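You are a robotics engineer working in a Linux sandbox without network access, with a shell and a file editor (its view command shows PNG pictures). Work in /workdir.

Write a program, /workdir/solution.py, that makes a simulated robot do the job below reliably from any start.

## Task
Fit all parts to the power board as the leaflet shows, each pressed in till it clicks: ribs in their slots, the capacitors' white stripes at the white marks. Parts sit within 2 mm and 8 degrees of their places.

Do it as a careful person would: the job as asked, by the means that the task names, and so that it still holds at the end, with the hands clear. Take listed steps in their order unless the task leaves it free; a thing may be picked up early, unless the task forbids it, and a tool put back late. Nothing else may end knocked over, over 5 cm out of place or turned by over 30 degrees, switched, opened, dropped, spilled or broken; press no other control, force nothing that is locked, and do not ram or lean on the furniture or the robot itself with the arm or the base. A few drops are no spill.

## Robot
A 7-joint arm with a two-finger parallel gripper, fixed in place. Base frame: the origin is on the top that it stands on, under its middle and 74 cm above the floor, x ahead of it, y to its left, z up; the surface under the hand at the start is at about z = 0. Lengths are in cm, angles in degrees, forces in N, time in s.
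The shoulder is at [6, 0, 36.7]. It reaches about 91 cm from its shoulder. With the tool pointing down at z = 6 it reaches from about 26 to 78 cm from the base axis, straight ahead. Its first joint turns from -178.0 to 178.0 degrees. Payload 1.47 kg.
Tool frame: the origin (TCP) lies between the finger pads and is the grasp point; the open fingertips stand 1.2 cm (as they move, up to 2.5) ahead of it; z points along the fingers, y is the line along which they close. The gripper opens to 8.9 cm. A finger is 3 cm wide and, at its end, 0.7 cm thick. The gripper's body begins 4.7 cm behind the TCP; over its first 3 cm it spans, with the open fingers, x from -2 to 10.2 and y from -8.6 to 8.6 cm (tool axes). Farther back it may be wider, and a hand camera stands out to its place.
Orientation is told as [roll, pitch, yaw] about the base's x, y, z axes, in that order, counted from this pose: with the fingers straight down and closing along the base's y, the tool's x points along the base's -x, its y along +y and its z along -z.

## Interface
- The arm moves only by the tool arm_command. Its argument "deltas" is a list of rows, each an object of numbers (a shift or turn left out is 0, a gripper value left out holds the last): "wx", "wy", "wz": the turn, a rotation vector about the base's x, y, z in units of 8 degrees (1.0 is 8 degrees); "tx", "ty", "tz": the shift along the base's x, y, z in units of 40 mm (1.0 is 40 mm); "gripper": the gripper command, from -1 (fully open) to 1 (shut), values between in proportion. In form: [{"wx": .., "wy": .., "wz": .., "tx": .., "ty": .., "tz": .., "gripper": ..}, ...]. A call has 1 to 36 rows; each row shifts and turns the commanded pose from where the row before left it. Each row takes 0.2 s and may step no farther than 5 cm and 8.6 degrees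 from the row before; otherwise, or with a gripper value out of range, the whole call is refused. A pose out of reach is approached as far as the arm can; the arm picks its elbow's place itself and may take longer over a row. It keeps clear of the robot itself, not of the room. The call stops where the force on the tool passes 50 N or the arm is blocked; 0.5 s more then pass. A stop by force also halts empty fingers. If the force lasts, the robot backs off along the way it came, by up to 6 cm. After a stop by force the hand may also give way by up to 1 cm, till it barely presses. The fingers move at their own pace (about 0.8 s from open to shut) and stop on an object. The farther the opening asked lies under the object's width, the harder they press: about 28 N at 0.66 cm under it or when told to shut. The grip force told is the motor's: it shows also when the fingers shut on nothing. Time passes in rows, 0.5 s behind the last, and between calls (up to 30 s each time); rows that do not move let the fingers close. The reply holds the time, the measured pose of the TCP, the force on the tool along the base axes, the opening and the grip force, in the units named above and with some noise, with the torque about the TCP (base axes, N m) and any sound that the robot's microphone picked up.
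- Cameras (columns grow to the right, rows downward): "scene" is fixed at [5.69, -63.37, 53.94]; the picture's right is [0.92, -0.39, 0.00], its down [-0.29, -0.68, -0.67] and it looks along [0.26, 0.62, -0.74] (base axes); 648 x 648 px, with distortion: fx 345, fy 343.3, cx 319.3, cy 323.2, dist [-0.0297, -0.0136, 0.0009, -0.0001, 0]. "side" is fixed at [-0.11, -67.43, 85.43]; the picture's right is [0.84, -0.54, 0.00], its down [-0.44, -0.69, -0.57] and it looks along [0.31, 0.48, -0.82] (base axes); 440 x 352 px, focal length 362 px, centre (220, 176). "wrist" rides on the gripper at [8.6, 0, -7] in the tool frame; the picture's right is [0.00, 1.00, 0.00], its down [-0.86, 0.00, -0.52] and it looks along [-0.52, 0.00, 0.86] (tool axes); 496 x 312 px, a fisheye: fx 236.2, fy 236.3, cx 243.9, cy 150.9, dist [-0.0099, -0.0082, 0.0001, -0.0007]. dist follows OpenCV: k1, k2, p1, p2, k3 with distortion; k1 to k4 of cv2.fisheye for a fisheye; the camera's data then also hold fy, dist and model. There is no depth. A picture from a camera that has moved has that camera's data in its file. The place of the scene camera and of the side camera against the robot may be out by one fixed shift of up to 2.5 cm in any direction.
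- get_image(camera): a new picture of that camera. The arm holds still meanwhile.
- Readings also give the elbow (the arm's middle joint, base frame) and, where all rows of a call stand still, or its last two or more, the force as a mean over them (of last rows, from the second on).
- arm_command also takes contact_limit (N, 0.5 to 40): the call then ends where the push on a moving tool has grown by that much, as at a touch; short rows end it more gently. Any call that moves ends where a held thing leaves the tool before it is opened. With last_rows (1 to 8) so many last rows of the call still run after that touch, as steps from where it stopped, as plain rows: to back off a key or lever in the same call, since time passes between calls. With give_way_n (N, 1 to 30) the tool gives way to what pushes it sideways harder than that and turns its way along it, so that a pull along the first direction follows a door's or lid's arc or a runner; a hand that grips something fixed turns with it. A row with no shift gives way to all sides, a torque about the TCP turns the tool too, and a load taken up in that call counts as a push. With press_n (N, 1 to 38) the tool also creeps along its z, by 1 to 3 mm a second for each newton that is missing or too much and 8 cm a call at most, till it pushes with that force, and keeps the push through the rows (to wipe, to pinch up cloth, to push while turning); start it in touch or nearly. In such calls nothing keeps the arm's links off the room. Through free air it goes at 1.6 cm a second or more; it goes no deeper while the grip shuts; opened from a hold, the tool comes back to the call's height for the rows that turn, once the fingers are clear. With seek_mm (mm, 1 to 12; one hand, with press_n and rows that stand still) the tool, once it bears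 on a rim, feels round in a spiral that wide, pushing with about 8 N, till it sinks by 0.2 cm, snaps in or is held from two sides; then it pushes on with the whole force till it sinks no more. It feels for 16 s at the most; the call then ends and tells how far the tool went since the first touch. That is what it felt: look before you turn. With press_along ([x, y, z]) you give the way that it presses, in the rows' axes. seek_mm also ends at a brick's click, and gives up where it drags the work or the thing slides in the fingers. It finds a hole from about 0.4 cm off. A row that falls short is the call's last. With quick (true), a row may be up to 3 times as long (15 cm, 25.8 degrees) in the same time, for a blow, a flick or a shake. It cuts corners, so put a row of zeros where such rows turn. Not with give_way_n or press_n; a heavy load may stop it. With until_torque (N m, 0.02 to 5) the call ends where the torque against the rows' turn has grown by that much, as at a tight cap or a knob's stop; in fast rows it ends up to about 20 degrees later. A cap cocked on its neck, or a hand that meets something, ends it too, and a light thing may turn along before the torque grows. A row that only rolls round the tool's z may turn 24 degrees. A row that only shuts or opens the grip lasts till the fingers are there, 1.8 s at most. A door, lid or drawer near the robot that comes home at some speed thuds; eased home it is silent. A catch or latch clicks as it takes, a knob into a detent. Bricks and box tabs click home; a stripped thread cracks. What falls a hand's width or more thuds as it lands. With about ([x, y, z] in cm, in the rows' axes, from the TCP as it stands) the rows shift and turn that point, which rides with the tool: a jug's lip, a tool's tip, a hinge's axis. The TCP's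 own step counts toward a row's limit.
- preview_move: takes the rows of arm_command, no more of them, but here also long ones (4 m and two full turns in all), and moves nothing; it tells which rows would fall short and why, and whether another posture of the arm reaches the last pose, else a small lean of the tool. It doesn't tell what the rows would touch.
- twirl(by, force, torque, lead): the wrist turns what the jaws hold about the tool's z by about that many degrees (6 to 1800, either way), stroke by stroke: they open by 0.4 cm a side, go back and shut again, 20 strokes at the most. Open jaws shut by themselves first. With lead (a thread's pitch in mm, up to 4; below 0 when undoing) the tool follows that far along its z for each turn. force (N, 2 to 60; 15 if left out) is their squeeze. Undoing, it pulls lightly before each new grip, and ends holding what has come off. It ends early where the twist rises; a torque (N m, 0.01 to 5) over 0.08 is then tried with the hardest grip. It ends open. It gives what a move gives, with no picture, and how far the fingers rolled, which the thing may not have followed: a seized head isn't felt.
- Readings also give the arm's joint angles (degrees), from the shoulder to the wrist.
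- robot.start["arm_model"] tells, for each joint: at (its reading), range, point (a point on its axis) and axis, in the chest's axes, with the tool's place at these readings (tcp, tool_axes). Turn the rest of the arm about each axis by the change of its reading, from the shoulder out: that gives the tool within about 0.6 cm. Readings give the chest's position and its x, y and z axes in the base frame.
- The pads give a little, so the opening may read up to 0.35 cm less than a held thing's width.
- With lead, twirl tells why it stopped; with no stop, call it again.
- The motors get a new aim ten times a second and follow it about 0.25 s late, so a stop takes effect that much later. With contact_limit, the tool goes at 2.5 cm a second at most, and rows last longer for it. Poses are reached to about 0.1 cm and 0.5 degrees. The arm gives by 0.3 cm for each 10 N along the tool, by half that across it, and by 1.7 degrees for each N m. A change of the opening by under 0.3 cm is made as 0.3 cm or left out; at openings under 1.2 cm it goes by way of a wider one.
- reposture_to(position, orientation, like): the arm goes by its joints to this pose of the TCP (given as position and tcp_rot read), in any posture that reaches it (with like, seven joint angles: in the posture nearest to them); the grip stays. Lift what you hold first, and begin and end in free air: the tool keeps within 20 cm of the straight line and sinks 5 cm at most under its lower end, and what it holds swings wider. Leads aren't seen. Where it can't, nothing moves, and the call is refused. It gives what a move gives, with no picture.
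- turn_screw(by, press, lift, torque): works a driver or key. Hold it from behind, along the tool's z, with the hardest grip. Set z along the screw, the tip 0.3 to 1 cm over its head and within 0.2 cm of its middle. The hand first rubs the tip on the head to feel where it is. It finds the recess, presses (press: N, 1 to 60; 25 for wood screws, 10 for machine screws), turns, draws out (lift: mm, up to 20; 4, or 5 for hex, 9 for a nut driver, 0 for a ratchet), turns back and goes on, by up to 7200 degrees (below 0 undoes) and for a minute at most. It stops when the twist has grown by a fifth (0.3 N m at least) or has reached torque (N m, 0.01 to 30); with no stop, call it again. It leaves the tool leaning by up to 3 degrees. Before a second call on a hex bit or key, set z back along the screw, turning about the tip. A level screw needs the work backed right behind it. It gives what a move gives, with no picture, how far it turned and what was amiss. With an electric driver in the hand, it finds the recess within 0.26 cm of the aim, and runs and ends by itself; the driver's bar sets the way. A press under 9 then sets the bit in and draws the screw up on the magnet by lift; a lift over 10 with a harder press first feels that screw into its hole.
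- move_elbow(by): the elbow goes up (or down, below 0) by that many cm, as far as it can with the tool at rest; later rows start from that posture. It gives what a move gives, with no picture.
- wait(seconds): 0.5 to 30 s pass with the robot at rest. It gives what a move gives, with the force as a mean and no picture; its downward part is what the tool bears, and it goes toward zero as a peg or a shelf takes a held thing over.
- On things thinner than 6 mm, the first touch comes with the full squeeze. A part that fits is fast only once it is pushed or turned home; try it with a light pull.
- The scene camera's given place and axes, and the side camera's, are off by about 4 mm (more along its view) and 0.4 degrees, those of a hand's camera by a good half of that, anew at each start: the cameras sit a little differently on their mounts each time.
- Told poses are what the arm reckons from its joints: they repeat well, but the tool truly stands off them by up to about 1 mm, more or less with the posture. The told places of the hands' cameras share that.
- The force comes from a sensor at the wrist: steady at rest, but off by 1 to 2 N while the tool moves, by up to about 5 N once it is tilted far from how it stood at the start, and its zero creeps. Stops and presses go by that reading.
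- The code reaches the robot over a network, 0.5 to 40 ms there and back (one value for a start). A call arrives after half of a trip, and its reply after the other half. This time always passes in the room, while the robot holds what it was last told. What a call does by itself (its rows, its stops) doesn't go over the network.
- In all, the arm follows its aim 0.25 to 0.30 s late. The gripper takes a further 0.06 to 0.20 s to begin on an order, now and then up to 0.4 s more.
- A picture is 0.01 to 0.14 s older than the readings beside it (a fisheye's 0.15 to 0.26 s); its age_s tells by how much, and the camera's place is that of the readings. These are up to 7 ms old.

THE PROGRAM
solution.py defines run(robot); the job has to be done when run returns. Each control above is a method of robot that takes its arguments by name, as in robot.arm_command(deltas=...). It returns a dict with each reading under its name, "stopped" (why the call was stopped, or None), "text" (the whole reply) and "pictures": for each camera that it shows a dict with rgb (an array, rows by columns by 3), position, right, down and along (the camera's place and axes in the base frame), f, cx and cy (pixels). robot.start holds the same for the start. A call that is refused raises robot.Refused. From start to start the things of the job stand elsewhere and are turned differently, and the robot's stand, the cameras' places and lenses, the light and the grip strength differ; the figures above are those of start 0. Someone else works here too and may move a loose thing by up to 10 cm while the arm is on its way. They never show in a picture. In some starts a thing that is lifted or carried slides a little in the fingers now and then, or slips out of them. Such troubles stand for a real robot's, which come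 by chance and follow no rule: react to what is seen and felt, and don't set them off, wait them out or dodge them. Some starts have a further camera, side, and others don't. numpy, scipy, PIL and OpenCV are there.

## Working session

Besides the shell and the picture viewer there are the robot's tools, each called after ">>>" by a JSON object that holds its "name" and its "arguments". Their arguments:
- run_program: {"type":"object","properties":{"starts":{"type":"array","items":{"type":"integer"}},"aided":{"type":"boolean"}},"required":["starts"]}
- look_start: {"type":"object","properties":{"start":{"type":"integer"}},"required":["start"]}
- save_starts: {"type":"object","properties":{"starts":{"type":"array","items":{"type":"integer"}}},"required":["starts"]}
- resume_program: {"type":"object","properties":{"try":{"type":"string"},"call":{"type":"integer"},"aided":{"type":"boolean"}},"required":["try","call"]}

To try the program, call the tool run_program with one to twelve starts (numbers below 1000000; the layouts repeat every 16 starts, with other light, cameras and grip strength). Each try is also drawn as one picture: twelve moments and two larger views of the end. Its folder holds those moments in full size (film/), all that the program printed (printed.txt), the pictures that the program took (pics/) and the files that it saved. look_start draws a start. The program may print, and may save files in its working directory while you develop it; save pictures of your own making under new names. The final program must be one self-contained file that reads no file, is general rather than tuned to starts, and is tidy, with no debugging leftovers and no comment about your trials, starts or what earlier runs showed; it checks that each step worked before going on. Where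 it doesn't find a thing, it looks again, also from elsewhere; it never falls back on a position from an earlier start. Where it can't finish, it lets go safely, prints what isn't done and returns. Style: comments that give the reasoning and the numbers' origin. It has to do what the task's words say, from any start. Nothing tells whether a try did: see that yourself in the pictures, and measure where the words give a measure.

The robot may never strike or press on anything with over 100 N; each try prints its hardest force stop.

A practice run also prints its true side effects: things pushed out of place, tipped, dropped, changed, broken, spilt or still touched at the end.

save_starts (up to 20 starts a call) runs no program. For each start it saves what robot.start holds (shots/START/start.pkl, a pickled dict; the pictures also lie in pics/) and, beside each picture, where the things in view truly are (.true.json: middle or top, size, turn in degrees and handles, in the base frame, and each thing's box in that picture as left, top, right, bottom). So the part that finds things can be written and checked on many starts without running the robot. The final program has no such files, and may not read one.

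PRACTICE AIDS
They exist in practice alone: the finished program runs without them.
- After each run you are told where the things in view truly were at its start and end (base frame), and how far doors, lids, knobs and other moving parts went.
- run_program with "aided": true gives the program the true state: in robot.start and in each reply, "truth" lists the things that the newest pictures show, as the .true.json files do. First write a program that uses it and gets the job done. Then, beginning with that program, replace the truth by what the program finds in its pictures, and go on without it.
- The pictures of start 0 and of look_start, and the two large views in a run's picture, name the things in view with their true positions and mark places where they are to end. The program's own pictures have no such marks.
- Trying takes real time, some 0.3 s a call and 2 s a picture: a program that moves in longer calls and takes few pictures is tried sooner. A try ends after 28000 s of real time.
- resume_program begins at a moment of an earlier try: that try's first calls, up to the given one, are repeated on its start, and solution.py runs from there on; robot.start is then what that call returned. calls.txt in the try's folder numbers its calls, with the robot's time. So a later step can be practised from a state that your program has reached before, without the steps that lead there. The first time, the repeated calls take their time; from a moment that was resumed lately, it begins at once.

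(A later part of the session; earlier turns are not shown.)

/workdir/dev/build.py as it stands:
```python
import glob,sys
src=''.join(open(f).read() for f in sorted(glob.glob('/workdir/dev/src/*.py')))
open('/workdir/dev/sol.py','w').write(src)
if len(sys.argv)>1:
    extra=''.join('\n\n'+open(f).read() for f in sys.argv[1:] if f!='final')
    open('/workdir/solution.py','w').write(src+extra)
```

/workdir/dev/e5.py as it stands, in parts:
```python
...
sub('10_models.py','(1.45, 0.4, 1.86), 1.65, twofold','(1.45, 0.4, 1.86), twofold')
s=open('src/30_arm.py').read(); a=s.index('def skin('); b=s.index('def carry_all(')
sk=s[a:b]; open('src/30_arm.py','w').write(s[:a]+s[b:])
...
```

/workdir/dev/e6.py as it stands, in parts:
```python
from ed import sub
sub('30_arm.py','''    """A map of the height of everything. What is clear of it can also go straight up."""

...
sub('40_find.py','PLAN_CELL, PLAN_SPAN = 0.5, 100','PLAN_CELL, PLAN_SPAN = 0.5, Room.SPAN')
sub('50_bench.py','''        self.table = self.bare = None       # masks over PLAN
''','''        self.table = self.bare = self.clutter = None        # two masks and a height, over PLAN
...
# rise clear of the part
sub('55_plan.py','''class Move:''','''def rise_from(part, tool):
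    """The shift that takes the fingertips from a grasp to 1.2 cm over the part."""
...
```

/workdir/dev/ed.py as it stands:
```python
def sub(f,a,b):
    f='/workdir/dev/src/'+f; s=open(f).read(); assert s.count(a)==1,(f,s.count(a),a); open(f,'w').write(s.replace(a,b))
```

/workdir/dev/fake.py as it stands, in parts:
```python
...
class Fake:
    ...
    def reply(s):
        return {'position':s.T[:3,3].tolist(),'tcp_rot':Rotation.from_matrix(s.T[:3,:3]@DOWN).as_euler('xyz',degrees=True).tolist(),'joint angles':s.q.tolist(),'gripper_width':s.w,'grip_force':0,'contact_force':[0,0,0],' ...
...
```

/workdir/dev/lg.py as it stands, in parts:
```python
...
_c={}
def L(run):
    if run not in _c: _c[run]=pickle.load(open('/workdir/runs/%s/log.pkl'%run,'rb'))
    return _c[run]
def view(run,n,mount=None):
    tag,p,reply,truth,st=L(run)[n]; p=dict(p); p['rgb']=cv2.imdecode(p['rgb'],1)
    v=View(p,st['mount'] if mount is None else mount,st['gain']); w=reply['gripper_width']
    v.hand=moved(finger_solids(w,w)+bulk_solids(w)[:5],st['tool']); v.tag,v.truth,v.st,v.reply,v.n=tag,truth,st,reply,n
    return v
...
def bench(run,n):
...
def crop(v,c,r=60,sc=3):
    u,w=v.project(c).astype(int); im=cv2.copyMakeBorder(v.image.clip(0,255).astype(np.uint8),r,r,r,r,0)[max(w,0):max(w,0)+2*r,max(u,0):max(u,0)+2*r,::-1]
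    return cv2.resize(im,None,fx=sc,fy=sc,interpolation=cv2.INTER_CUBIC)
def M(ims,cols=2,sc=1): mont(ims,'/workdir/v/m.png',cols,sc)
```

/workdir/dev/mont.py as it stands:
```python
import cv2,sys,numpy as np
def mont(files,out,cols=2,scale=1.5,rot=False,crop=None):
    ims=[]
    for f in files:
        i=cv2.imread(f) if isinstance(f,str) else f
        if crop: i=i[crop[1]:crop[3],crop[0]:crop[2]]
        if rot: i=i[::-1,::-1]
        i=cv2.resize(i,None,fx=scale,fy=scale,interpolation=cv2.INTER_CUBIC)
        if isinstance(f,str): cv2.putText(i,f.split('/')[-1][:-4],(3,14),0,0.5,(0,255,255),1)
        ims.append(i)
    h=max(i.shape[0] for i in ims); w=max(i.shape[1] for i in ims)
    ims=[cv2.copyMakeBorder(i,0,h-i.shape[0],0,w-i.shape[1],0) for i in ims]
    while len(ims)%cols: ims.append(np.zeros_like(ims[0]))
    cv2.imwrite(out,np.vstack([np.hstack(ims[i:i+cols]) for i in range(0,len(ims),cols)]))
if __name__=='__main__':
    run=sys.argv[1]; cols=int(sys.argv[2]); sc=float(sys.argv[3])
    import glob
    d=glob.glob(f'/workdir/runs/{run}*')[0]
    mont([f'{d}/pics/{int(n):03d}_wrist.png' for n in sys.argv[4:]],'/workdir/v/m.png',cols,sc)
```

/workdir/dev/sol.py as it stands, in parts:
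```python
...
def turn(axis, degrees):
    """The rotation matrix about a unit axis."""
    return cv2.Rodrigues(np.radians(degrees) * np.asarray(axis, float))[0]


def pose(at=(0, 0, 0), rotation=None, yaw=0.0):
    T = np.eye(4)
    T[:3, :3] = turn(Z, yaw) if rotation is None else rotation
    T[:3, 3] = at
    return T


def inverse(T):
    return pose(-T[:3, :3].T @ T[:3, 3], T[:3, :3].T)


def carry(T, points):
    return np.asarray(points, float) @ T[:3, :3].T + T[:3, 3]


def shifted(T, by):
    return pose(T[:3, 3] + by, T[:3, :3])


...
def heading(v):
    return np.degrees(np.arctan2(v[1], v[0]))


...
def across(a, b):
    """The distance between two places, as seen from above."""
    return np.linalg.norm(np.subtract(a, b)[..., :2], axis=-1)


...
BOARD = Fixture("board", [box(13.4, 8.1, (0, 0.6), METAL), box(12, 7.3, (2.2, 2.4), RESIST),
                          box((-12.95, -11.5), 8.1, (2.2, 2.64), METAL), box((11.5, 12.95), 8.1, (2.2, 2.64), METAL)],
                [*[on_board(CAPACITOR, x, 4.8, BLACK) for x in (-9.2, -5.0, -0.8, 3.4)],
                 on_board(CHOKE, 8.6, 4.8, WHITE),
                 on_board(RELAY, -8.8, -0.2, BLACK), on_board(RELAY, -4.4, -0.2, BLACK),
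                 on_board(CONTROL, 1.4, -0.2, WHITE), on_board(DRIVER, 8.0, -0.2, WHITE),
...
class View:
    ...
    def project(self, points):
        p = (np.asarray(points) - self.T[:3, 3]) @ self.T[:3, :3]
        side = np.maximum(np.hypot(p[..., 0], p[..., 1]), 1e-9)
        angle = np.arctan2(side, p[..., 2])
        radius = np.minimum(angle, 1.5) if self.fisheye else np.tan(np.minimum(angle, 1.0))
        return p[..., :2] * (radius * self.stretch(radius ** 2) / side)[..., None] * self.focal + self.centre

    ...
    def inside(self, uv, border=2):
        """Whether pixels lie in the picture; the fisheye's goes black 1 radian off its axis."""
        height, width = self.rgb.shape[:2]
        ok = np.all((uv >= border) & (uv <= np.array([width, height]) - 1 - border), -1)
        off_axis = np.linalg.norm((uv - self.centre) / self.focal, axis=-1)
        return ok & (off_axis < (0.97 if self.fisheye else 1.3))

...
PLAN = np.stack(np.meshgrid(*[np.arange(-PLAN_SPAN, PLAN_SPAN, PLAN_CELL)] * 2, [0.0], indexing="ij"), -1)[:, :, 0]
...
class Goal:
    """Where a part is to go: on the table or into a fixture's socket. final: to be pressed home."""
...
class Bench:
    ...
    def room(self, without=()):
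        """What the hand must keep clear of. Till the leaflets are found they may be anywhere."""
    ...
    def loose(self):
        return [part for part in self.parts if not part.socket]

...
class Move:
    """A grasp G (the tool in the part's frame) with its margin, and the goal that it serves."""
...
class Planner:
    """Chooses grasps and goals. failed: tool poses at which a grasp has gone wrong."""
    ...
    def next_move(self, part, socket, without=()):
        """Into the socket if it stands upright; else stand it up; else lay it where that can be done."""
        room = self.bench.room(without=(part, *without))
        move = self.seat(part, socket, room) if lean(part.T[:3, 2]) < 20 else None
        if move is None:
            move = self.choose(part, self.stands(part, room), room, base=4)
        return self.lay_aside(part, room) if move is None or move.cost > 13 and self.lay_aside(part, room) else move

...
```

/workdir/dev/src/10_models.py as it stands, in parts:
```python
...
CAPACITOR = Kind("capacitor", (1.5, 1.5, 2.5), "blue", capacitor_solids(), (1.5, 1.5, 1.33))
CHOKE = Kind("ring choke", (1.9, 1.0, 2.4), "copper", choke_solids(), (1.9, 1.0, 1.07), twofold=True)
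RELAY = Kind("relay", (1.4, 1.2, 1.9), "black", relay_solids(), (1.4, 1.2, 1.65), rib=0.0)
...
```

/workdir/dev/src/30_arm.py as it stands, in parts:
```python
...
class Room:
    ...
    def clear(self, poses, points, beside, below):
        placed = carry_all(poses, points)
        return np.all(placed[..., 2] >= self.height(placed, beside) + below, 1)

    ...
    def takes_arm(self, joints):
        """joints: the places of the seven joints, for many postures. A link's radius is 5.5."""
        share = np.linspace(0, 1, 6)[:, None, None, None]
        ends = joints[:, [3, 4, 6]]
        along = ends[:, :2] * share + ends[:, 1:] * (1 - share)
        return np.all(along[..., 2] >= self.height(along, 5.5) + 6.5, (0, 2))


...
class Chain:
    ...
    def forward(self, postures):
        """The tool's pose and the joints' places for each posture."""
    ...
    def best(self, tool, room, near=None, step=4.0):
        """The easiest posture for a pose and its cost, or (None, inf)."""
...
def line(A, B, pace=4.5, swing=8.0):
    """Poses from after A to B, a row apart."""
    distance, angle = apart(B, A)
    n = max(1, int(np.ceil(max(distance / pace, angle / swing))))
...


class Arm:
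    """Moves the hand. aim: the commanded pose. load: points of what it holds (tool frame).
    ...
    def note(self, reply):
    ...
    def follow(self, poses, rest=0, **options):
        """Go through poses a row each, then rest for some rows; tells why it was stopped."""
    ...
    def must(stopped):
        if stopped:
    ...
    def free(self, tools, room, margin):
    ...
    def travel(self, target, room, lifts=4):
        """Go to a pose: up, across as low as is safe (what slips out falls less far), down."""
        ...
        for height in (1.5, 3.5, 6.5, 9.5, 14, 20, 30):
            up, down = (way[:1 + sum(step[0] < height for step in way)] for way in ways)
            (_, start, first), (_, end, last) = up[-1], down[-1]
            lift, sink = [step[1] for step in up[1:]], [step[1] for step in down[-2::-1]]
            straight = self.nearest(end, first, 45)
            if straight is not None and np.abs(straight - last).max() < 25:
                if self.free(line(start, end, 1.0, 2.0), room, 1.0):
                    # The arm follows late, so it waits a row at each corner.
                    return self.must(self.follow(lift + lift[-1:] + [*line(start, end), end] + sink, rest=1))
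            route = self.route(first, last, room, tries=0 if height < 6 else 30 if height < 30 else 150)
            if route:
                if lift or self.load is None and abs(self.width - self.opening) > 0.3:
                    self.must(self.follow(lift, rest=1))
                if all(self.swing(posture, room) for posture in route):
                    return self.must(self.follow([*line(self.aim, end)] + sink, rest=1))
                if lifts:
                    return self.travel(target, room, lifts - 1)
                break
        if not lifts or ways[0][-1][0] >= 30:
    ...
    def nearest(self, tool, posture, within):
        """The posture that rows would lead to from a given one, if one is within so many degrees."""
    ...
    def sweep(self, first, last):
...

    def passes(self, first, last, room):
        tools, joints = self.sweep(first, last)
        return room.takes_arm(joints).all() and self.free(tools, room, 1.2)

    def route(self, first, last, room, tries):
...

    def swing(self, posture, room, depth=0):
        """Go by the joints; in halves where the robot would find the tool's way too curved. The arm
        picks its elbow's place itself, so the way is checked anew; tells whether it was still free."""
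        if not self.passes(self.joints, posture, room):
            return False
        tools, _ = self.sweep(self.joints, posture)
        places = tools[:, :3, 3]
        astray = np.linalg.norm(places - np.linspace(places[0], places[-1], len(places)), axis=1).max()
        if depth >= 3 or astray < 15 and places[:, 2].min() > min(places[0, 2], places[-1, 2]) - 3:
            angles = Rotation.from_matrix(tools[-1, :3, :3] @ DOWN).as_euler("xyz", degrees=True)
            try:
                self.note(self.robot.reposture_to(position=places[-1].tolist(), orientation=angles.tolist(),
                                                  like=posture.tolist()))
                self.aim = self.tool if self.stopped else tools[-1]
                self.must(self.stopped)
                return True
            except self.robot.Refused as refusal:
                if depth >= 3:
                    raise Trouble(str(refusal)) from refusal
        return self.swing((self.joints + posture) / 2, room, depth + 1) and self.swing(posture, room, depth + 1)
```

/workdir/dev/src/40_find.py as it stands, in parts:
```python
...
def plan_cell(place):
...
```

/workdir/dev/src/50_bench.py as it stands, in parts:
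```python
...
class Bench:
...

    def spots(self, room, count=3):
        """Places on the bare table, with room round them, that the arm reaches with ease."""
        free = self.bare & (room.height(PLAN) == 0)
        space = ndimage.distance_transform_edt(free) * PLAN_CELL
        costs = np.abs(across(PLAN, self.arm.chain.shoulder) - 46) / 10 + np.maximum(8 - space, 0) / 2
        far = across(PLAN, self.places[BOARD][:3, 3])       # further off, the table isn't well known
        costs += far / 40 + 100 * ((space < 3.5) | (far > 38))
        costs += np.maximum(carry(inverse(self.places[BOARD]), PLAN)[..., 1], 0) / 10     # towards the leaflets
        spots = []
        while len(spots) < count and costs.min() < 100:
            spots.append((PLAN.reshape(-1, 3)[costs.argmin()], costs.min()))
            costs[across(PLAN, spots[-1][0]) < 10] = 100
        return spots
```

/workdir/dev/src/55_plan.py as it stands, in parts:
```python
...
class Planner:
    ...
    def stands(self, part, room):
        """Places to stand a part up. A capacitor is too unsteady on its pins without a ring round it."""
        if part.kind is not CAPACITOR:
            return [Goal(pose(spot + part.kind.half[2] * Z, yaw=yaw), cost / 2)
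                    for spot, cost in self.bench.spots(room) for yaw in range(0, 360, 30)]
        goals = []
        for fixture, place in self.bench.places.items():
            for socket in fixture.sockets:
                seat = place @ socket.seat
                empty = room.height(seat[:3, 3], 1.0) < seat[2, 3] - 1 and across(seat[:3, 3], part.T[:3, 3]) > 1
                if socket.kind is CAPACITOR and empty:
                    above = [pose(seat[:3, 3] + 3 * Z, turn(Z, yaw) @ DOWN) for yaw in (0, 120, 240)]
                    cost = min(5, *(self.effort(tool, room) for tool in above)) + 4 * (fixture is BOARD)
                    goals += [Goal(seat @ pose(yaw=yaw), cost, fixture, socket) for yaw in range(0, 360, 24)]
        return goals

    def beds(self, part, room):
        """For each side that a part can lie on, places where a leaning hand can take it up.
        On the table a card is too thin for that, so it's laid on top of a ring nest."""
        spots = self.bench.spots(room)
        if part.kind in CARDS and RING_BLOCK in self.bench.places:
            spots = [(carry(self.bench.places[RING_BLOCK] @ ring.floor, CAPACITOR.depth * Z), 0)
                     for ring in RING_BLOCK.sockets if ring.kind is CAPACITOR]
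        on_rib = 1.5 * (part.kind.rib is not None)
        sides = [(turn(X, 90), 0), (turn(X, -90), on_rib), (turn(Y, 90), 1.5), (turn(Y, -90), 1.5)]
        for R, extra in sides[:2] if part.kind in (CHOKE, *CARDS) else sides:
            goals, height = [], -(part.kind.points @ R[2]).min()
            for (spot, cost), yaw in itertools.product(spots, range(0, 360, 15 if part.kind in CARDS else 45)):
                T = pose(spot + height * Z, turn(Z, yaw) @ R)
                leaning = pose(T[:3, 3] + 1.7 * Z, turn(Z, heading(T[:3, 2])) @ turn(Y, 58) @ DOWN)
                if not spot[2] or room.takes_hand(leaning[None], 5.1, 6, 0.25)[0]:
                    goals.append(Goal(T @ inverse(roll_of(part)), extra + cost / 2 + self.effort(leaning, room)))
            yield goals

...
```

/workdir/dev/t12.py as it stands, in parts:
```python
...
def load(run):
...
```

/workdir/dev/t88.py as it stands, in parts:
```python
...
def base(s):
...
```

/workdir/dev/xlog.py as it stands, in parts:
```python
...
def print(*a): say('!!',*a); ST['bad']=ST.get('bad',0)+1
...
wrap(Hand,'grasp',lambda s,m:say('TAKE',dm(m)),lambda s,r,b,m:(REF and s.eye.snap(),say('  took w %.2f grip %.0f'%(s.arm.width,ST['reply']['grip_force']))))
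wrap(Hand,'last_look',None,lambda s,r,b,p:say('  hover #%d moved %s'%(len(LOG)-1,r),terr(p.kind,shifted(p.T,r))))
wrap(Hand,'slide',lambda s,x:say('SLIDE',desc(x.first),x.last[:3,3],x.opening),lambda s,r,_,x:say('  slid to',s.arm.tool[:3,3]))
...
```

```bash
cd /workdir/dev; cat fake.py t_util.py; cat t88.py | head -50; python3 - <<'E'
import json
print(open('/workdir/runs/025_start57/printed.txt').read()[:600])
E
```

```text
from t_util import *
class Fake:
    class Refused(Exception): pass
    def __init__(s,n=0,q=None):
        s.start=pickle.load(open('/workdir/shots/%d/start.pkl'%n,'rb')); s.c=Chain(s.start); s.q=np.array(s.start['joint angles'] if q is None else q,float)
        s.T=s.c.forward(s.q[None])[0][0]; s.w=8.88; s.t=0; s.start={**s.start,**s.reply()}; s.calls=[]
    def reply(s):
        return {'position':s.T[:3,3].tolist(),'tcp_rot':Rotation.from_matrix(s.T[:3,:3]@DOWN).as_euler('xyz',degrees=True).tolist(),'joint angles':s.q.tolist(),'gripper_width':s.w,'grip_force':0,'contact_force':[0,0,0],'text':'','stopped':None,'time_s':s.t}
    def arm_command(s,deltas,**k):
        for r in deltas:
            st=np.array([r.get(x,0) for x in('tx','ty','tz','wx','wy','wz')])*np.repeat([4,np.radians(8)],3)
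            s.T=nudged(s.T,st); s.w=8.88*(1-r['gripper'])/2; s.t+=.2
            if st.any():
                q=s.c.postures(s.T,1.)
                if len(q): s.q=q[np.sum((q-s.q)**2,1).argmin()]
                else: print('fake: unreachable row')
        s.t+=.5; s.calls.append('rows%d'%len(deltas)); return s.reply()
    def reposture_to(s,position,orientation,like):
        s.t+=.75+np.abs(s.q-like).max()/50; s.q=np.array(like); s.T=s.c.forward(s.q[None])[0][0]; s.calls.append('swing'); return s.reply()
def bench(run,q=None):
    info=pickle.load(open('/workdir/runs/%s/info.pkl'%run,'rb')); r=Fake(0,q); a=Arm(r); e=Eye(a); b=Bench(a,e)
    e.gain,e.mount=info['gain'],info['mount']
    b.places={f:info['places'][f.name] for f in(BOARD,RING_BLOCK,CARD_BLOCK) if f.name in info['places']}
    b.leaflets=[Solid(T,s.half,s.colour) for T,s in zip(info['leaflets'],LEAFLET*2)]; b.wall=[Solid(info['wall'],(110,4,45),WHITE)]
    return b,info
import sys; sys.path.insert(0,'/workdir/dev')
from sol import *
import sol, pickle, time
from mont import mont
np.set_printoptions(suppress=True,precision=3,linewidth=200)
def he(x): return pose(x[:3],Rotation.from_rotvec(np.array(x[3:6])*.01).as_matrix())
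def show(m,T,sc=3):
    m.compare(T); d,f=m.render(m.model,T); p=m.paint(f)
    e=np.clip(128+2*(m.image-p)*m.visible[...,None],0,255)
    o=np.hstack([m.image,p*(0.6+.4*m.visible[...,None]),e]).clip(0,255).astype(np.uint8)[...,::-1]
    return cv2.resize(o,None,fx=sc*m.step,fy=sc*m.step,interpolation=cv2.INTER_CUBIC)
def desc(T): return '%s rot %s'%(np.round(T[:3,3],2),np.round(Rotation.from_matrix(T[:3,:3]).as_euler('xyz',degrees=True),1))
def resid(m,model,T):
    m.model=model
    d,f=m.render(model,T); p=m.paint(f)
    return ((m.image-p)*m.visible[...,None])
def fitp(make,p,ms,Ts,its=5,h=.04,verbose=True,hp=False):
    """make(**p)->Model ; ms matches ; Ts pose per match (fixed)"""
    keys=list(p); p=dict(p)
    for it in range(its):
        mod=make(**p)
        for m,T in zip(ms,Ts): m.model=mod; m.compare(T)
        def R(q):
            mod=make(**q); r=[resid(m,mod,T) for m,T in zip(ms,Ts)]
            if hp: r=[e-blur(e,3) for e in r]
            return np.concatenate([e.reshape(-1,3) for e in r])
        r=R(p); w=np.repeat(1/(1+np.sum(r**2,1)/(3*30.**2)),3); cost=np.mean(np.log1p(np.sum(r**2,1)/(3*30.**2)))
        J=np.stack([(R({**p,k:p[k]+h})-R({**p,k:p[k]-h})).ravel()/(2*h) for k in keys],1)
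        H=(J.T*w)@J; s=-np.linalg.solve(H+np.eye(len(keys))*1e5,(J.T*w)@r.ravel())*1.5
        s=s.clip(-.15,.15)
        for k,v in zip(keys,s): p[k]+=v
    if verbose: print('%.4f'%cost,{k:round(float(v),3) for k,v in p.items()},'last step %.3f'%np.abs(s).max())
    return p
CAMT=pose((8.6,0,-7),np.array([[0,1,0],[-.8568,0,-.5156],[-.5156,0,.8568]]).T)
def openfingers(v):
    return moved([box(1.6,(s*4.3,s*5.9),(-3,1.4),BLACK) for s in(-1,1)],v.told@inverse(CAMT))
def views15(tag):
    L=pickle.load(open('/workdir/runs/003_start15/log.pkl','rb')); M=he(np.load('/workdir/dev/he15.npy'))
    V=[View(l[1],M,.85) for l in L if l[0] in tag]
    for v in V: v.hand=openfingers(v)
    return V
def loadviews(path,tags=None,M=np.eye(4),gain=1.):
    out=[]
    for l in pickle.load(open('/workdir/runs/'+path,'rb')):
        if tags is None or l[0] in tags:
            v=View(l[1],M,gain); w=l[2]['gripper_width']; tool=v.told@inverse(CAMERA)
            v.hand=moved(finger_solids(w,w)+bulk_solids(w)[:5],tool); v.truth=l[3] if len(l)>3 else []; v.tag=l[0]; out.append(v)
    return out
from lg import *
import lg,json,glob,sys,time,os
RUNS={0:'016_start16',1:'017_start17',2:'015_start2',3:'017_start19',4:'015_start4',5:'016_start21',6:'014_start6',7:'015_start7',8:'015_start8',9:'017_start25',10:'017_start26',11:'016_start27',12:'017_start28',13:'017_start29',14:'016_start30',15:'017_start31'}
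def base(s):
    f='/workdir/dev/b88_%d.pkl'%s
    if not os.path.exists(f):
        run=RUNS[s]; Lg=L(run); n=next(i for i,e in enumerate(Lg) if len(e[4]['places'])==3 and 'grasp' in e[0])
        b=bench(run,n); pickle.dump(({k.name:T for k,T in b.places.items()},[(x.T,x.half) for x in b.leaflets],b.wall[0].T,b.bare,b.table,b.clutter),open(f,'wb')); lg._c.clear()
    pl,lf,wall,bare,table,clutter=pickle.load(open(f,'rb'))
    a=Arm(Fake(0)); b=Bench(a,Eye(a)); b.places={f:pl[f.name] for f in(BOARD,RING_BLOCK,CARD_BLOCK)}
    b.leaflets=[Solid(T,h,WHITE) for T,h in lf]; b.wall=[Solid(wall,(110,4,45),WHITE)]; b.bare,b.table,b.clutter=bare,table,clutter
    seen=[]
    for fn in glob.glob('/workdir/shots/%d/pics/*.true.json'%s):
        t=json.load(open(fn)); t=t if isinstance(t,list) else t.get('things',t)
        for x in t:
            if x['name'] in KN and all(across(x['centre'],c)>1 for c in seen):
                seen.append(x['centre']); k=KN[x['name']]; R=turn(Z,x['yaw'])@turn(X,x['tilt'] if x['tilt']>3 else 0)
                b.parts.append(Part(k,pose(np.array(x['centre'])-R@(0,.1*(k.rib is not None),0),R),True)); b.clutter[across(PLAN,x['centre'])<5]=0
    return b
if __name__=='__main__':
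  for s in map(int,sys.argv[1:]):
    b=base(s); P=Planner(b); o=[]; t0=time.time()
    for so in BOARD.sockets:
        if so.kind in (CONTROL,DRIVER,FUSE_20,FUSE_40): ps=[p for p in b.loose() if p.kind is so.kind][:1]; ms=[]
        else: ps=[p for p in b.loose() if p.kind is so.kind]; ms=[m for m in (P.next_move(p,so) for p in ps) if m]
        if not ps: o.append('MISSING'); continue
        if ms: m=min(ms,key=lambda m:m.cost); p=m.part; o.append('%s %.0f%s'%(p.kind.name[:3],m.cost,'F' if m.goal.final else 'U' if m.goal.T[2,2]>.9 else 'L'))
        else:
            p=ps[0]
            if so.kind not in (CONTROL,DRIVER,FUSE_20,FUSE_40): o.append('%s NONE%s shove %s'%(p.kind.name[:3],p.T[:2,3].round(),bool(P.shove(p,p.T[:3,3]))))
        p.T=b.places[BOARD]@so.seat; p.socket=so
    print(s,len(b.parts),' | '.join(o),'%.0fs'%(time.time()-t0),flush=True)
END fitted 14 troubles 8 sim 1827 real 2293
```

View /workdir/runs/025_start57/film.png

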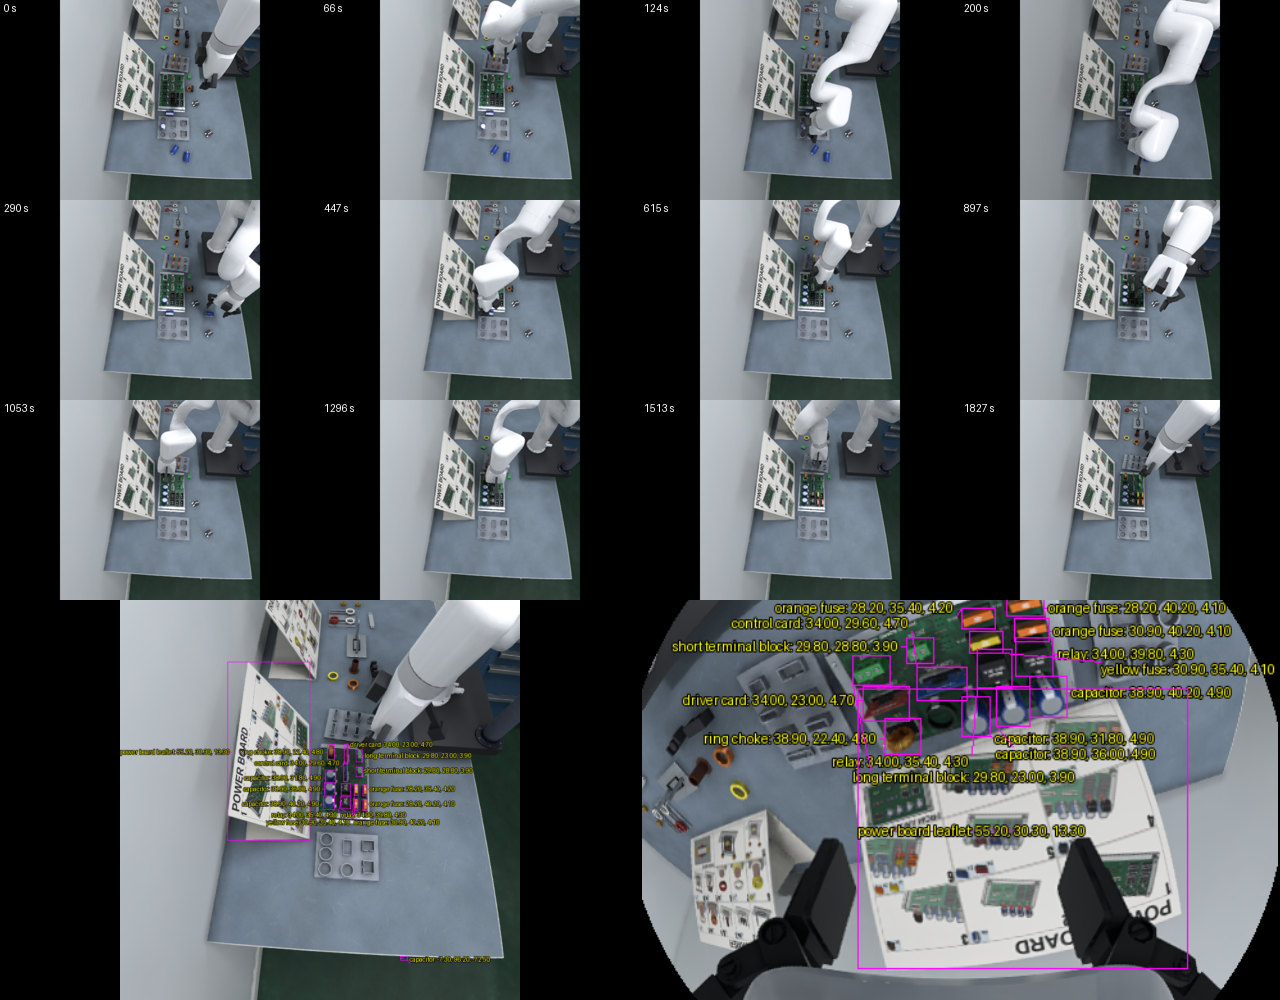

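```bash
cd /workdir/dev; cat > t110.py <<'E'
"carry heights over logged takes"
from lg import *
import lg,sys,time,os
def cases():
    f='/workdir/dev/c110.pkl'
    if not os.path.exists(f):
        out=[]
        for s in (48,49,51,53,54,57,58,59,60,61,62,63):
            run='025_start%d'%s; Lg=L(run)
            keep=[(n,(e[0],None,e[2],e[3],e[4])) for n,e in enumerate(Lg) if 'last_look' in e[0]]
            out+=[(run,n,e) for n,e in keep]; lg._c.clear()
        pickle.dump(out,open(f,'wb'))
    return pickle.load(open(f,'rb'))
def setup(run,n,e):
    lg._c.clear(); lg._c[run]={n:e}; b=bench(run,n); a=b.arm
    part=min(b.loose(),key=lambda p:np.linalg.norm(p.T[:3,3]-a.tool[:3,3]))
    so=next(s for s in BOARD.sockets if s.kind is part.kind and all(p.socket is not s for p in b.parts))
    return b,a,part,so
def go(b,a,part,m):
    r=a.robot; tool=shifted(part.T@m.G,2.4*Z); b.parts.remove(part); room=b.room()
    q=a.chain.best(tool,room,a.joints,step=1.)[0]
    if q is None: return None
    r.q=q; r.T=tool; r.w=m.width; a.note(r.reply()); a.aim=tool; a.opening=0; a.load=carry(inverse(m.G),part.kind.points)
    tr=[]; ac,rp=r.arm_command,r.reposture_to
    def arm_command(deltas,**k):
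        for d in deltas:
            p=r.T[:3,3].copy(); ac([d]); r.t-=.5; r.w=m.width; tr.append((carry(r.T,a.load)[:,2].min(),across(p,r.T[:3,3])/.2,.2))
        r.t+=.5; return r.reply()
    def reposture_to(position,orientation,like):
        t=a.sweep(r.q,np.array(like))[0]; dt=.25+np.abs(r.q-like).max()/50
        for u,v in zip(t,t[1:]): tr.append((carry(v,a.load)[:,2].min(),across(u[:3,3],v[:3,3])/(dt/(len(t)-1)),dt/(len(t)-1)))
        return rp(position,orientation,like)
    r.arm_command,r.reposture_to=arm_command,reposture_to
    rim=m.goal.socket.kind.depth if m.goal.socket else 0; t0=time.time(); r.t=0
    try: a.travel(shifted(m.goal.T,(rim+1.5)*Z)@m.G,room)
    except Trouble as t: print('TROUBLE',t); return None
    tr=np.array(tr); return tr[:,0].max(),tr[:,1].max(),np.average(tr[:,0],weights=tr[:,2]),r.t,r.calls.count('swing'),time.time()-t0,m.goal.final,across(part.T[:3,3],m.goal.T[:3,3])
if __name__=='__main__':
    C=cases(); step=int(sys.argv[1]); res=[]; mf='/workdir/dev/m110.pkl'; Ms=pickle.load(open(mf,'rb')) if os.path.exists(mf) and len(sys.argv)<3 else {}
    for run,n,e in C[::step]:
        try: b,a,part,so=setup(run,n,e)
        except StopIteration: continue
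        if (run,n) in Ms:
            G,w,T,si,fin=Ms[run,n]; m=Move(0,part,G,w,0,Goal(T,0,None,so if si else None,fin))
        else:
            m=Planner(b).next_move(part,so)
            if not m: continue
            Ms[run,n]=(m.G,m.width,m.goal.T,bool(m.goal.socket),m.goal.final)
        x=go(b,a,part,m)
        if x: res.append(x); ID=globals().setdefault('ID',[]); ID.append((run[-2:],n,part.kind.name[:5]))
    pickle.dump(Ms,open(mf,'wb')); res=np.array(res,float); print(len(C),len(res))
    for fin in (0,1):
        R=res[res[:,6]==fin]; print('final' if fin else 'other',len(R))
        for k,nm in enumerate('maxh maxv meanh simt swings cpu'.split()): print('  ',nm,np.percentile(R[:,k],(25,50,75,90,100)).round(1),'mean %.1f'%R[:,k].mean())
        print('   dist',np.percentile(R[:,7],(25,50,75,90,100)).round(0))
    print([(ID[i],round(res[i,0])) for i in np.argsort(-res[:,0])[:8]])
E
python3 build.py; time python3 t110.py 3 fresh
```

```text
355 119
other 66
   maxh [ 8.4  9.5 15.5 19.6 35.3] mean 12.4
   maxv [11.3 16.4 23.  30.1 58.5] mean 18.4
   meanh [ 5.   6.3  8.5 10.3 20.8] mean 6.9
   simt [ 6.   6.7  7.8  8.9 12.1] mean 6.8
   swings [2.  2.  2.8 3.  4. ] mean 2.1
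   cpu [0.  0.1 0.1 0.1 0.2] mean 0.1
   dist [ 9. 19. 33. 40. 74.]
final 53
   maxh [ 8.4 11.9 14.4 21.2 41.3] mean 13.3
   maxv [18.4 21.8 25.7 32.1 47.8] mean 23.1
   meanh [ 7.   8.4 10.  11.  24.5] mean 8.8
   simt [ 4.1  5.6  6.2  7.  12.3] mean 5.4
   swings [1. 2. 2. 2. 4.] mean 1.6
   cpu [0.1 0.1 0.1 0.1 0.3] mean 0.1
   dist [24. 30. 34. 36. 40.]
[(('49', 133, 'contr'), 41), (('51', 114, 'orang'), 36), (('49', 166, 'long '), 35), (('53', 37, 'capac'), 32), (('48', 54, 'capac'), 32), (('63', 136, 'yello'), 30), (('63', 142, 'orang'), 23), (('58', 128, 'orang'), 22)]
real	1m2.349s
user	0m59.138s
sys	0m3.492s
```

```bash
cd /workdir/dev; cp -r src src_bak14; cat > e1.py <<'E'
from ed import sub
sub('30_arm.py','''                    return self.must(self.follow(lift + lift[-1:] + [*line(start, end), end] + sink, rest=1))
            route = self.route(first, last, room, tries=0 if height < 6 else 30 if height < 30 else 150)
''','''                    over = line(start, end, pace=4.5 if self.load is None else 2.5)
                    return self.must(self.follow(lift + lift[-1:] + [*over, end] + sink, rest=1))
            route = (self.load is not None and self.low_route(first, last, room)
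                     or self.route(first, last, room, tries=0 if height < 6 else 30 if height < 30 else 150))
''')
sub('30_arm.py','''    def swing(self, posture, room, depth=0):''','''    def low_route(self, first, last, room):
        """Postures to pass with a load, in short stages and as low as is free, so that it neither falls
        far nor flies if it slips out. The hand turns as on the direct way, but goes evenly round the base."""
        direct = np.linspace(first, last, int(np.abs(last - first).max() / 15) + 2)
        tools, foot = self.chain.forward(direct)[0], self.chain.shoulder * [1, 1, 0]
        out = tools[:, :3, 3] - foot
        azimuths = np.unwrap(heading(out.T), period=360)
        ends = np.array([across(out, 0), azimuths, out[:, 2]]).T[[0, -1]]
        even = [foot + turn(Z, azimuth) @ (radius, 0, height) for radius, azimuth, height in np.linspace(*ends, len(out))]

        def choices(n):
            for rise, share in itertools.product(np.arange(0, 12, 1.5), (0, 0.5, 1)):
                place = even[n] + share * (tools[n, :3, 3] - even[n]) * [1, 1, 0] + rise * Z
                posture = self.nearest(pose(place, tools[n, :3, :3]), direct[n], 60)
                if posture is not None and self.passes(posture, posture, room):
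                    yield posture

        stops = [first]
        for n in range(1, len(direct) - 1):
            onward = (posture for posture in choices(n) if np.abs(posture - stops[-1]).max() < 40
                      and self.passes(stops[-1], posture, room))
            stops.append(next((posture for posture in onward if n < len(direct) - 2 or self.passes(posture, last, room)), None))
            if stops[-1] is None:
                return None
        return stops[1:] + [last] if self.passes(stops[-1], last, room) else None

    def swing(self, posture, room, depth=0):''')
E
PYTHONPATH=. python3 e1.py; python3 build.py; time python3 t110.py 3
```

```text
355 119
other 66
   maxh [ 3.5  5.2  7.7 13.6 31.7] mean 6.6
   maxv [ 3.8  8.5 14.3 23.2 34.1] mean 10.3
   meanh [ 2.2  3.2  4.5  7.2 14.5] mean 3.9
   simt [ 7.1  9.  10.4 12.4 18.3] mean 9.0
   swings [ 5.2  7.   9.  11.  15. ] mean 7.2
   cpu [0.1 0.1 0.1 0.2 0.3] mean 0.1
   dist [ 9. 19. 33. 40. 74.]
final 53
   maxh [ 7.3 11.1 12.8 14.7 36.2] mean 11.0
   maxv [ 9.9 12.2 19.3 24.8 47.2] mean 15.4
   meanh [ 6.3  7.5  8.3 10.  13.3] mean 7.5
   simt [ 5.8  6.9 10.5 12.4 15.6] mean 7.9
   swings [ 3.  5.  8.  9. 11.] mean 5.0
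   cpu [0.1 0.2 0.2 0.2 0.3] mean 0.2
   dist [24. 30. 34. 36. 40.]
[(('51', 114, 'orang'), 36), (('48', 54, 'capac'), 32), (('48', 298, 'orang'), 20), (('49', 166, 'long '), 18), (('53', 346, 'orang'), 17), (('62', 95, 'ring '), 16), (('62', 142, 'short'), 16), (('49', 151, 'short'), 16)]
real	0m24.048s
user	0m22.702s
sys	0m1.307s
```

```bash
cd /workdir/dev; cat > t111.py <<'E'
from t110 import *
Ms=pickle.load(open('m110.pkl','rb'))
lr=Arm.low_route
def low(s,f,l,room):
    r=lr(s,f,l,room); print('   low',f.round(),l.round(),bool(r), s.passes(f,f,room), s.passes(l,l,room)); return r
Arm.low_route=low
for run,n,e in cases():
    if (run[-2:],n) in [('51',114),('48',54),('48',298),('49',166),('62',95)]:
        b,a,part,so=setup(run,n,e); G,w,T,si,fin=Ms[run,n]; m=Move(0,part,G,w,0,Goal(T,0,None,so if si else None,fin))
        print(run,n,part.T[:3,3].round(),T[:3,3].round()); print(np.round(go(b,a,part,m),1))
E
python3 t111.py
```

```text
025_start48 54 [32. 12.  2.] [39. -9.  3.]
   low [-99.  88.  58. 143. 127. -24. 108.] [-13.  28. -11. 126.  20.  57.   8.] False True True
   low [-100.   85.   61.  145.  129.  -24.  109.] [-13.  28. -11. 126.  20.  57.   8.] False True True
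   low [-102.   81.   68.  149.  134.  -25.  111.] [-11.  22. -13. 126.  18.  62.  10.] False True True
   low [-104.   80.   72.  150.  137.  -26.  112.] [-11.  19. -14. 126.  17.  65.  11.] False True True
   low [-107.   79.   82.  153.  140.  -29.  118.] [-10.  12. -15. 124.  14.  73.  14.] False True True
   low [-106.   80.   87.  152.  139.  -31.  124.] [-11.   6. -14. 121.  12.  82.  17.] False True True
   low [-106.   80.   87.  152.  139.  -31.  124.] [-29.   2.   4. 108.  11.  98.  21.] False True True
[31.7 25.4 14.5 10.6  3.   0.3  0.  22.2]
025_start48 298 [ 26. -52.   3.] [ 31. -20.   4.]
   low [-79.  40.  11. 105. -12.  36. -30.] [  11.   39.  -66.  137. -121.  -42.  -99.] False False True
   low [-80.  37.  13. 106. -12.  38. -30.] [  11.   39.  -66.  137. -121.  -42.  -99.] False True True
   low [-81.  35.  14. 106. -12.  41. -30.] [  15.   38.  -70.  136. -124.  -44.  -96.] False True True
[20.  28.9 11.4  5.9  2.   0.2  1.  32.7]
025_start49 166 [51.  3.  1.] [-10. -38.   2.]
   low [ -39.   78.   44.   69.   -9.   94. -136.] [-60.  40. -36. 128.  -7.  32. -56.] False True True
   low [ -41.   76.   45.   71.   -8.   95. -135.] [-59.  37. -38. 129.  -9.  35. -56.] False True True
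   low [ -43.   71.   47.   74.   -7.   97. -133.] [-56.  30. -42. 130. -12.  40. -56.] False True True
   low [ -43.   69.   49.   75.   -6.   98. -132.] [-54.  27. -44. 130. -13.  43. -56.] True True True
[18.  27.1  9.9 10.6  7.   0.2  0.  74.1]
025_start51 114 [23. 14.  2.] [28. 45.  4.]
   low [ -19.   37.   69.  151.  118.  -35. -165.] [ 79.  30. -15. 118.  13.  34. -34.] False False False
   low [ -26.   41.   78.  151.  119.  -42. -165.] [ 79.  30. -15. 118.  13.  34. -34.] False True False
   low [ -31.   45.   85.  151.  119.  -48. -165.] [ 79.  27. -15. 118.  11.  37. -33.] False True False
   low [ -34.   50.   89.  149.  119.  -55. -165.] [ 79.  25. -15. 118.  10.  39. -32.] False True True
[36.2 24.1 13.3  8.6  4.   0.2  1.  32.1]
025_start62 95 [ 46. -17.   2.] [ 27. -39.   5.]
   low [-24.  25.   0. 136.  -0.  19.   7.] [-79.  23.  17. 134. -16.  25. -50.] False True True
   low [-24.  21.   0. 137.  -0.  22.   7.] [-79.  23.  17. 134. -16.  25. -50.] False True True
   low [-24.  15.   1. 137.  -0.  28.   7.] [-80.  20.  18. 134. -13.  28. -52.] True True True
[16.3 15.2  8.7  6.8  4.   0.2  1.  28.4]
```

```bash
cd /workdir/dev; cat > e1.py <<'E'
import re
from ed import sub
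s=open('src/30_arm.py').read()
a=s.index('    def low_route('); b=s.index('    def swing(')
s=s[:a]+'''    def low_route(self, first, last, room):
        """Postures to pass with a load, in short stages and as low as is free, so that it neither falls
        far nor flies if it slips out. The hand turns as on the direct way, but goes evenly round the base."""
        direct = np.linspace(first, last, int(np.abs(last - first).max() / 15) + 2)
        tools, foot = self.chain.forward(direct)[0], self.chain.shoulder * [1, 1, 0]
        out = tools[:, :3, 3] - foot
        polar = np.c_[across(out, 0), np.unwrap(heading(out.T), period=360), out[:, 2]]
        stops = [first]
        for n, (radius, azimuth, height) in enumerate(np.linspace(polar[0], polar[-1], len(direct))[1:-1], 1):
            for rise, wider in itertools.product(np.arange(0, 12, 1.5), (0, 4, -4, 8)):
                place = foot + turn(Z, azimuth) @ (radius + wider, 0, height + rise)
                posture = self.nearest(pose(place, tools[n, :3, :3]), (direct[n] + stops[-1]) / 2, 60)
                if posture is not None and self.passes(stops[-1], posture, room):
                    if n < len(direct) - 2 or self.passes(posture, last, room):
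                        stops.append(posture)
                        break
            else:
                return None
        return stops[1:] + [last] if self.passes(stops[-1], last, room) else None

'''+s[b:]
open('src/30_arm.py','w').write(s)
E
PYTHONPATH=. python3 e1.py; python3 build.py; time python3 t110.py 3
```

```text
355 119
other 66
   maxh [ 3.5  4.5  7.  10.3 31.9] mean 6.3
   maxv [ 6.7 10.4 13.2 21.6 34.1] mean 11.1
   meanh [ 2.1  3.1  3.7  6.  22.6] mean 3.8
   simt [ 7.2  9.1 10.9 12.9 17.9] mean 9.3
   swings [ 6.  7.  9. 11. 15.] mean 7.3
   cpu [0.1 0.1 0.1 0.2 0.4] mean 0.1
   dist [ 9. 19. 33. 40. 74.]
final 53
   maxh [ 6.4  9.4 11.5 13.9 36.2] mean 9.9
   maxv [11.3 12.9 15.2 24.3 47.2] mean 15.1
   meanh [ 5.5  6.8  7.9 10.1 13.3] mean 6.9
   simt [ 5.8  8.2 11.3 13.4 15.6] mean 8.4
   swings [ 4.  6.  8.  9. 11.] mean 5.7
   cpu [0.1 0.2 0.2 0.2 0.2] mean 0.1
   dist [24. 30. 34. 36. 40.]
[(('51', 114, 'orang'), 36), (('49', 166, 'long '), 32), (('48', 54, 'capac'), 32), (('53', 346, 'orang'), 17), (('49', 50, 'capac'), 16), (('49', 133, 'contr'), 16), (('49', 151, 'short'), 16), (('61', 170, 'long '), 16)]
real	0m23.486s
user	0m22.693s
sys	0m0.908s
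```

```bash
cd /workdir/dev; cat > e1.py <<'E'
from ed import sub
sub('30_arm.py','''    def passes(self, first, last, room):
        tools, joints = self.sweep(first, last)
        return room.takes_arm(joints).all() and self.free(tools, room, 1.2)
''','''    def passes(self, first, last, room, margin=1.2):
        tools, joints = self.sweep(first, last)
        return room.takes_arm(joints).all() and self.free(tools, room, margin)
''')
sub('30_arm.py','if not self.passes(self.joints, posture, room):','if not self.passes(self.joints, posture, room, 0.9):')
sub('50_bench.py','''    def spots(self, room, count=3):
        """Places on the bare table, with room round them, that the arm reaches with ease."""''','''    def spots(self, room, near, count=3):
        """Places on the bare table, with room round them, that the arm reaches with ease and by a short way."""''')
sub('50_bench.py','''costs += far / 40 + 100 * ((space < 3.5) | (far > 38))''','''costs += far / 40 + np.maximum(across(PLAN, near) - 15, 0) / 20 + 100 * ((space < 3.5) | (far > 38))''')
sub('55_plan.py','for spot, cost in self.bench.spots(room) for yaw','for spot, cost in self.bench.spots(room, part.T[:3, 3]) for yaw')
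sub('55_plan.py','spots = self.bench.spots(room)\n','spots = self.bench.spots(room, part.T[:3, 3])\n')
E
PYTHONPATH=. python3 e1.py; python3 build.py; time python3 t110.py 3 fresh
```

```text
355 119
other 66
   maxh [ 3.5  4.4  5.9  9.1 31.7] mean 5.7
   maxv [ 5.6  9.7 12.7 17.  38.4] mean 10.2
   meanh [ 2.1  3.   3.7  5.4 14.5] mean 3.5
   simt [ 7.2  9.  10.6 12.5 17.9] mean 9.2
   swings [ 6.  7.  9. 11. 15.] mean 7.3
   cpu [0.1 0.1 0.1 0.1 0.4] mean 0.1
   dist [ 8. 17. 28. 35. 66.]
final 53
   maxh [ 6.4  9.4 11.5 13.9 36.2] mean 9.9
   maxv [11.3 12.9 15.2 24.3 47.2] mean 15.1
   meanh [ 5.5  6.8  7.9 10.1 13.3] mean 6.9
   simt [ 5.8  8.2 11.3 13.4 15.6] mean 8.4
   swings [ 4.  6.  8.  9. 11.] mean 5.7
   cpu [0.1 0.2 0.2 0.2 0.3] mean 0.1
   dist [24. 30. 34. 36. 40.]
[(('51', 114, 'orang'), 36), (('48', 54, 'capac'), 32), (('53', 346, 'orang'), 17), (('49', 50, 'capac'), 16), (('49', 133, 'contr'), 16), (('49', 151, 'short'), 16), (('61', 170, 'long '), 16), (('61', 127, 'yello'), 15)]
real	1m9.199s
user	1m5.097s
sys	0m4.245s
```

```bash
cd /workdir/dev; cat > t112.py <<'E'
from lg import *
run='025_start48'; Lg=L(run); p=np.array([66.8,-9,1.2])
b=bench(run,97); print('table',b.table[plan_cell(p)],'bare',b.bare[plan_cell(p)],'clutter',b.clutter[plan_cell(p)],[s.T[:3,3].round(1) for s in b.leaflets],b.wall[0].T[:3,3])
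ims=[]
for n in range(76,98):
    v=view(run,n); px=v.project(p)
    if v.inside(px,5):
        vis=[t['name'] for t in v.truth if t['name']=='ring choke']
        print(n,Lg[n][0][-30:],px.round(),v.T[:3,3].round(),vis); im=crop(v,p,50,2); cv2.putText(im,str(n),(3,15),0,.5,(0,255,255)); ims.append(im)
M(ims,5)
E
python3 t112.py; sed -n '/^def bare_table/,/^def /p' src/40_find.py; grep -n "PLAN" src/40_find.py | head -5; grep -n "LEAFLET" src/10_models.py
```

```text
table 1 bare False clutter 4.5 [array([ 55.5, -28.8,  13.2]), array([ 64.8, -28.9,  13.2]), array([ 53.2, -94.5,  13.2]), array([ 62.5, -94.6,  13.2])] [ 72.177 -29.619  45.   ]
76 mine/examine/look_at/look_from [272.  39.] [ 53. -14.  41.] ['ring choke']
77 mine/examine/look_at/look_from [242. 103.] [ 52. -33.  45.] ['ring choke']
78 mine/examine/look_at/look_from [269.  67.] [53.  5. 45.] ['ring choke']
80 mine/examine/look_at/look_from [457. 227.] [ 21. -69.  15.] ['ring choke']
89 ch/overlook/overlook/look_from [399. 116.] [44.  1. 43.] ['ring choke']
91 ch/overlook/overlook/look_from [54. 75.] [ 29. -44.  44.] ['ring choke']
95 ch/overlook/overlook/look_from [ 40. 188.] [ 11. -43.  44.] ['ring choke']
97 ch/overlook/overlook/look_from [350. 200.] [49.  8. 44.] ['ring choke']
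def bare_table(views):
    """Where the plan has the table's hue, in light or shade."""
    plan, seen = plan_view(views, 0)
    ratio = np.log((blur(plan, 1) + 1) / TABLE)
    return ~grow(~(seen & (np.ptp(ratio, axis=-1) < 0.12) & (np.abs(ratio.mean(-1) + 0.2) < 0.6)), 2)


def top_view(model, radius):
5:PLAN_CELL, PLAN_SPAN = 0.5, Room.SPAN
6:PLAN = np.stack(np.meshgrid(*[np.arange(-PLAN_SPAN, PLAN_SPAN, PLAN_CELL)] * 2, [0.0], indexing="ij"), -1)[:, :, 0]
10:    return tuple(np.clip((place[:2] + PLAN_SPAN) / PLAN_CELL, 0, len(PLAN) - 1).astype(int))
15:    points = PLAN + height * Z
33:    x, y, _ = np.moveaxis(carry(inverse(board), PLAN), -1, 0)
```

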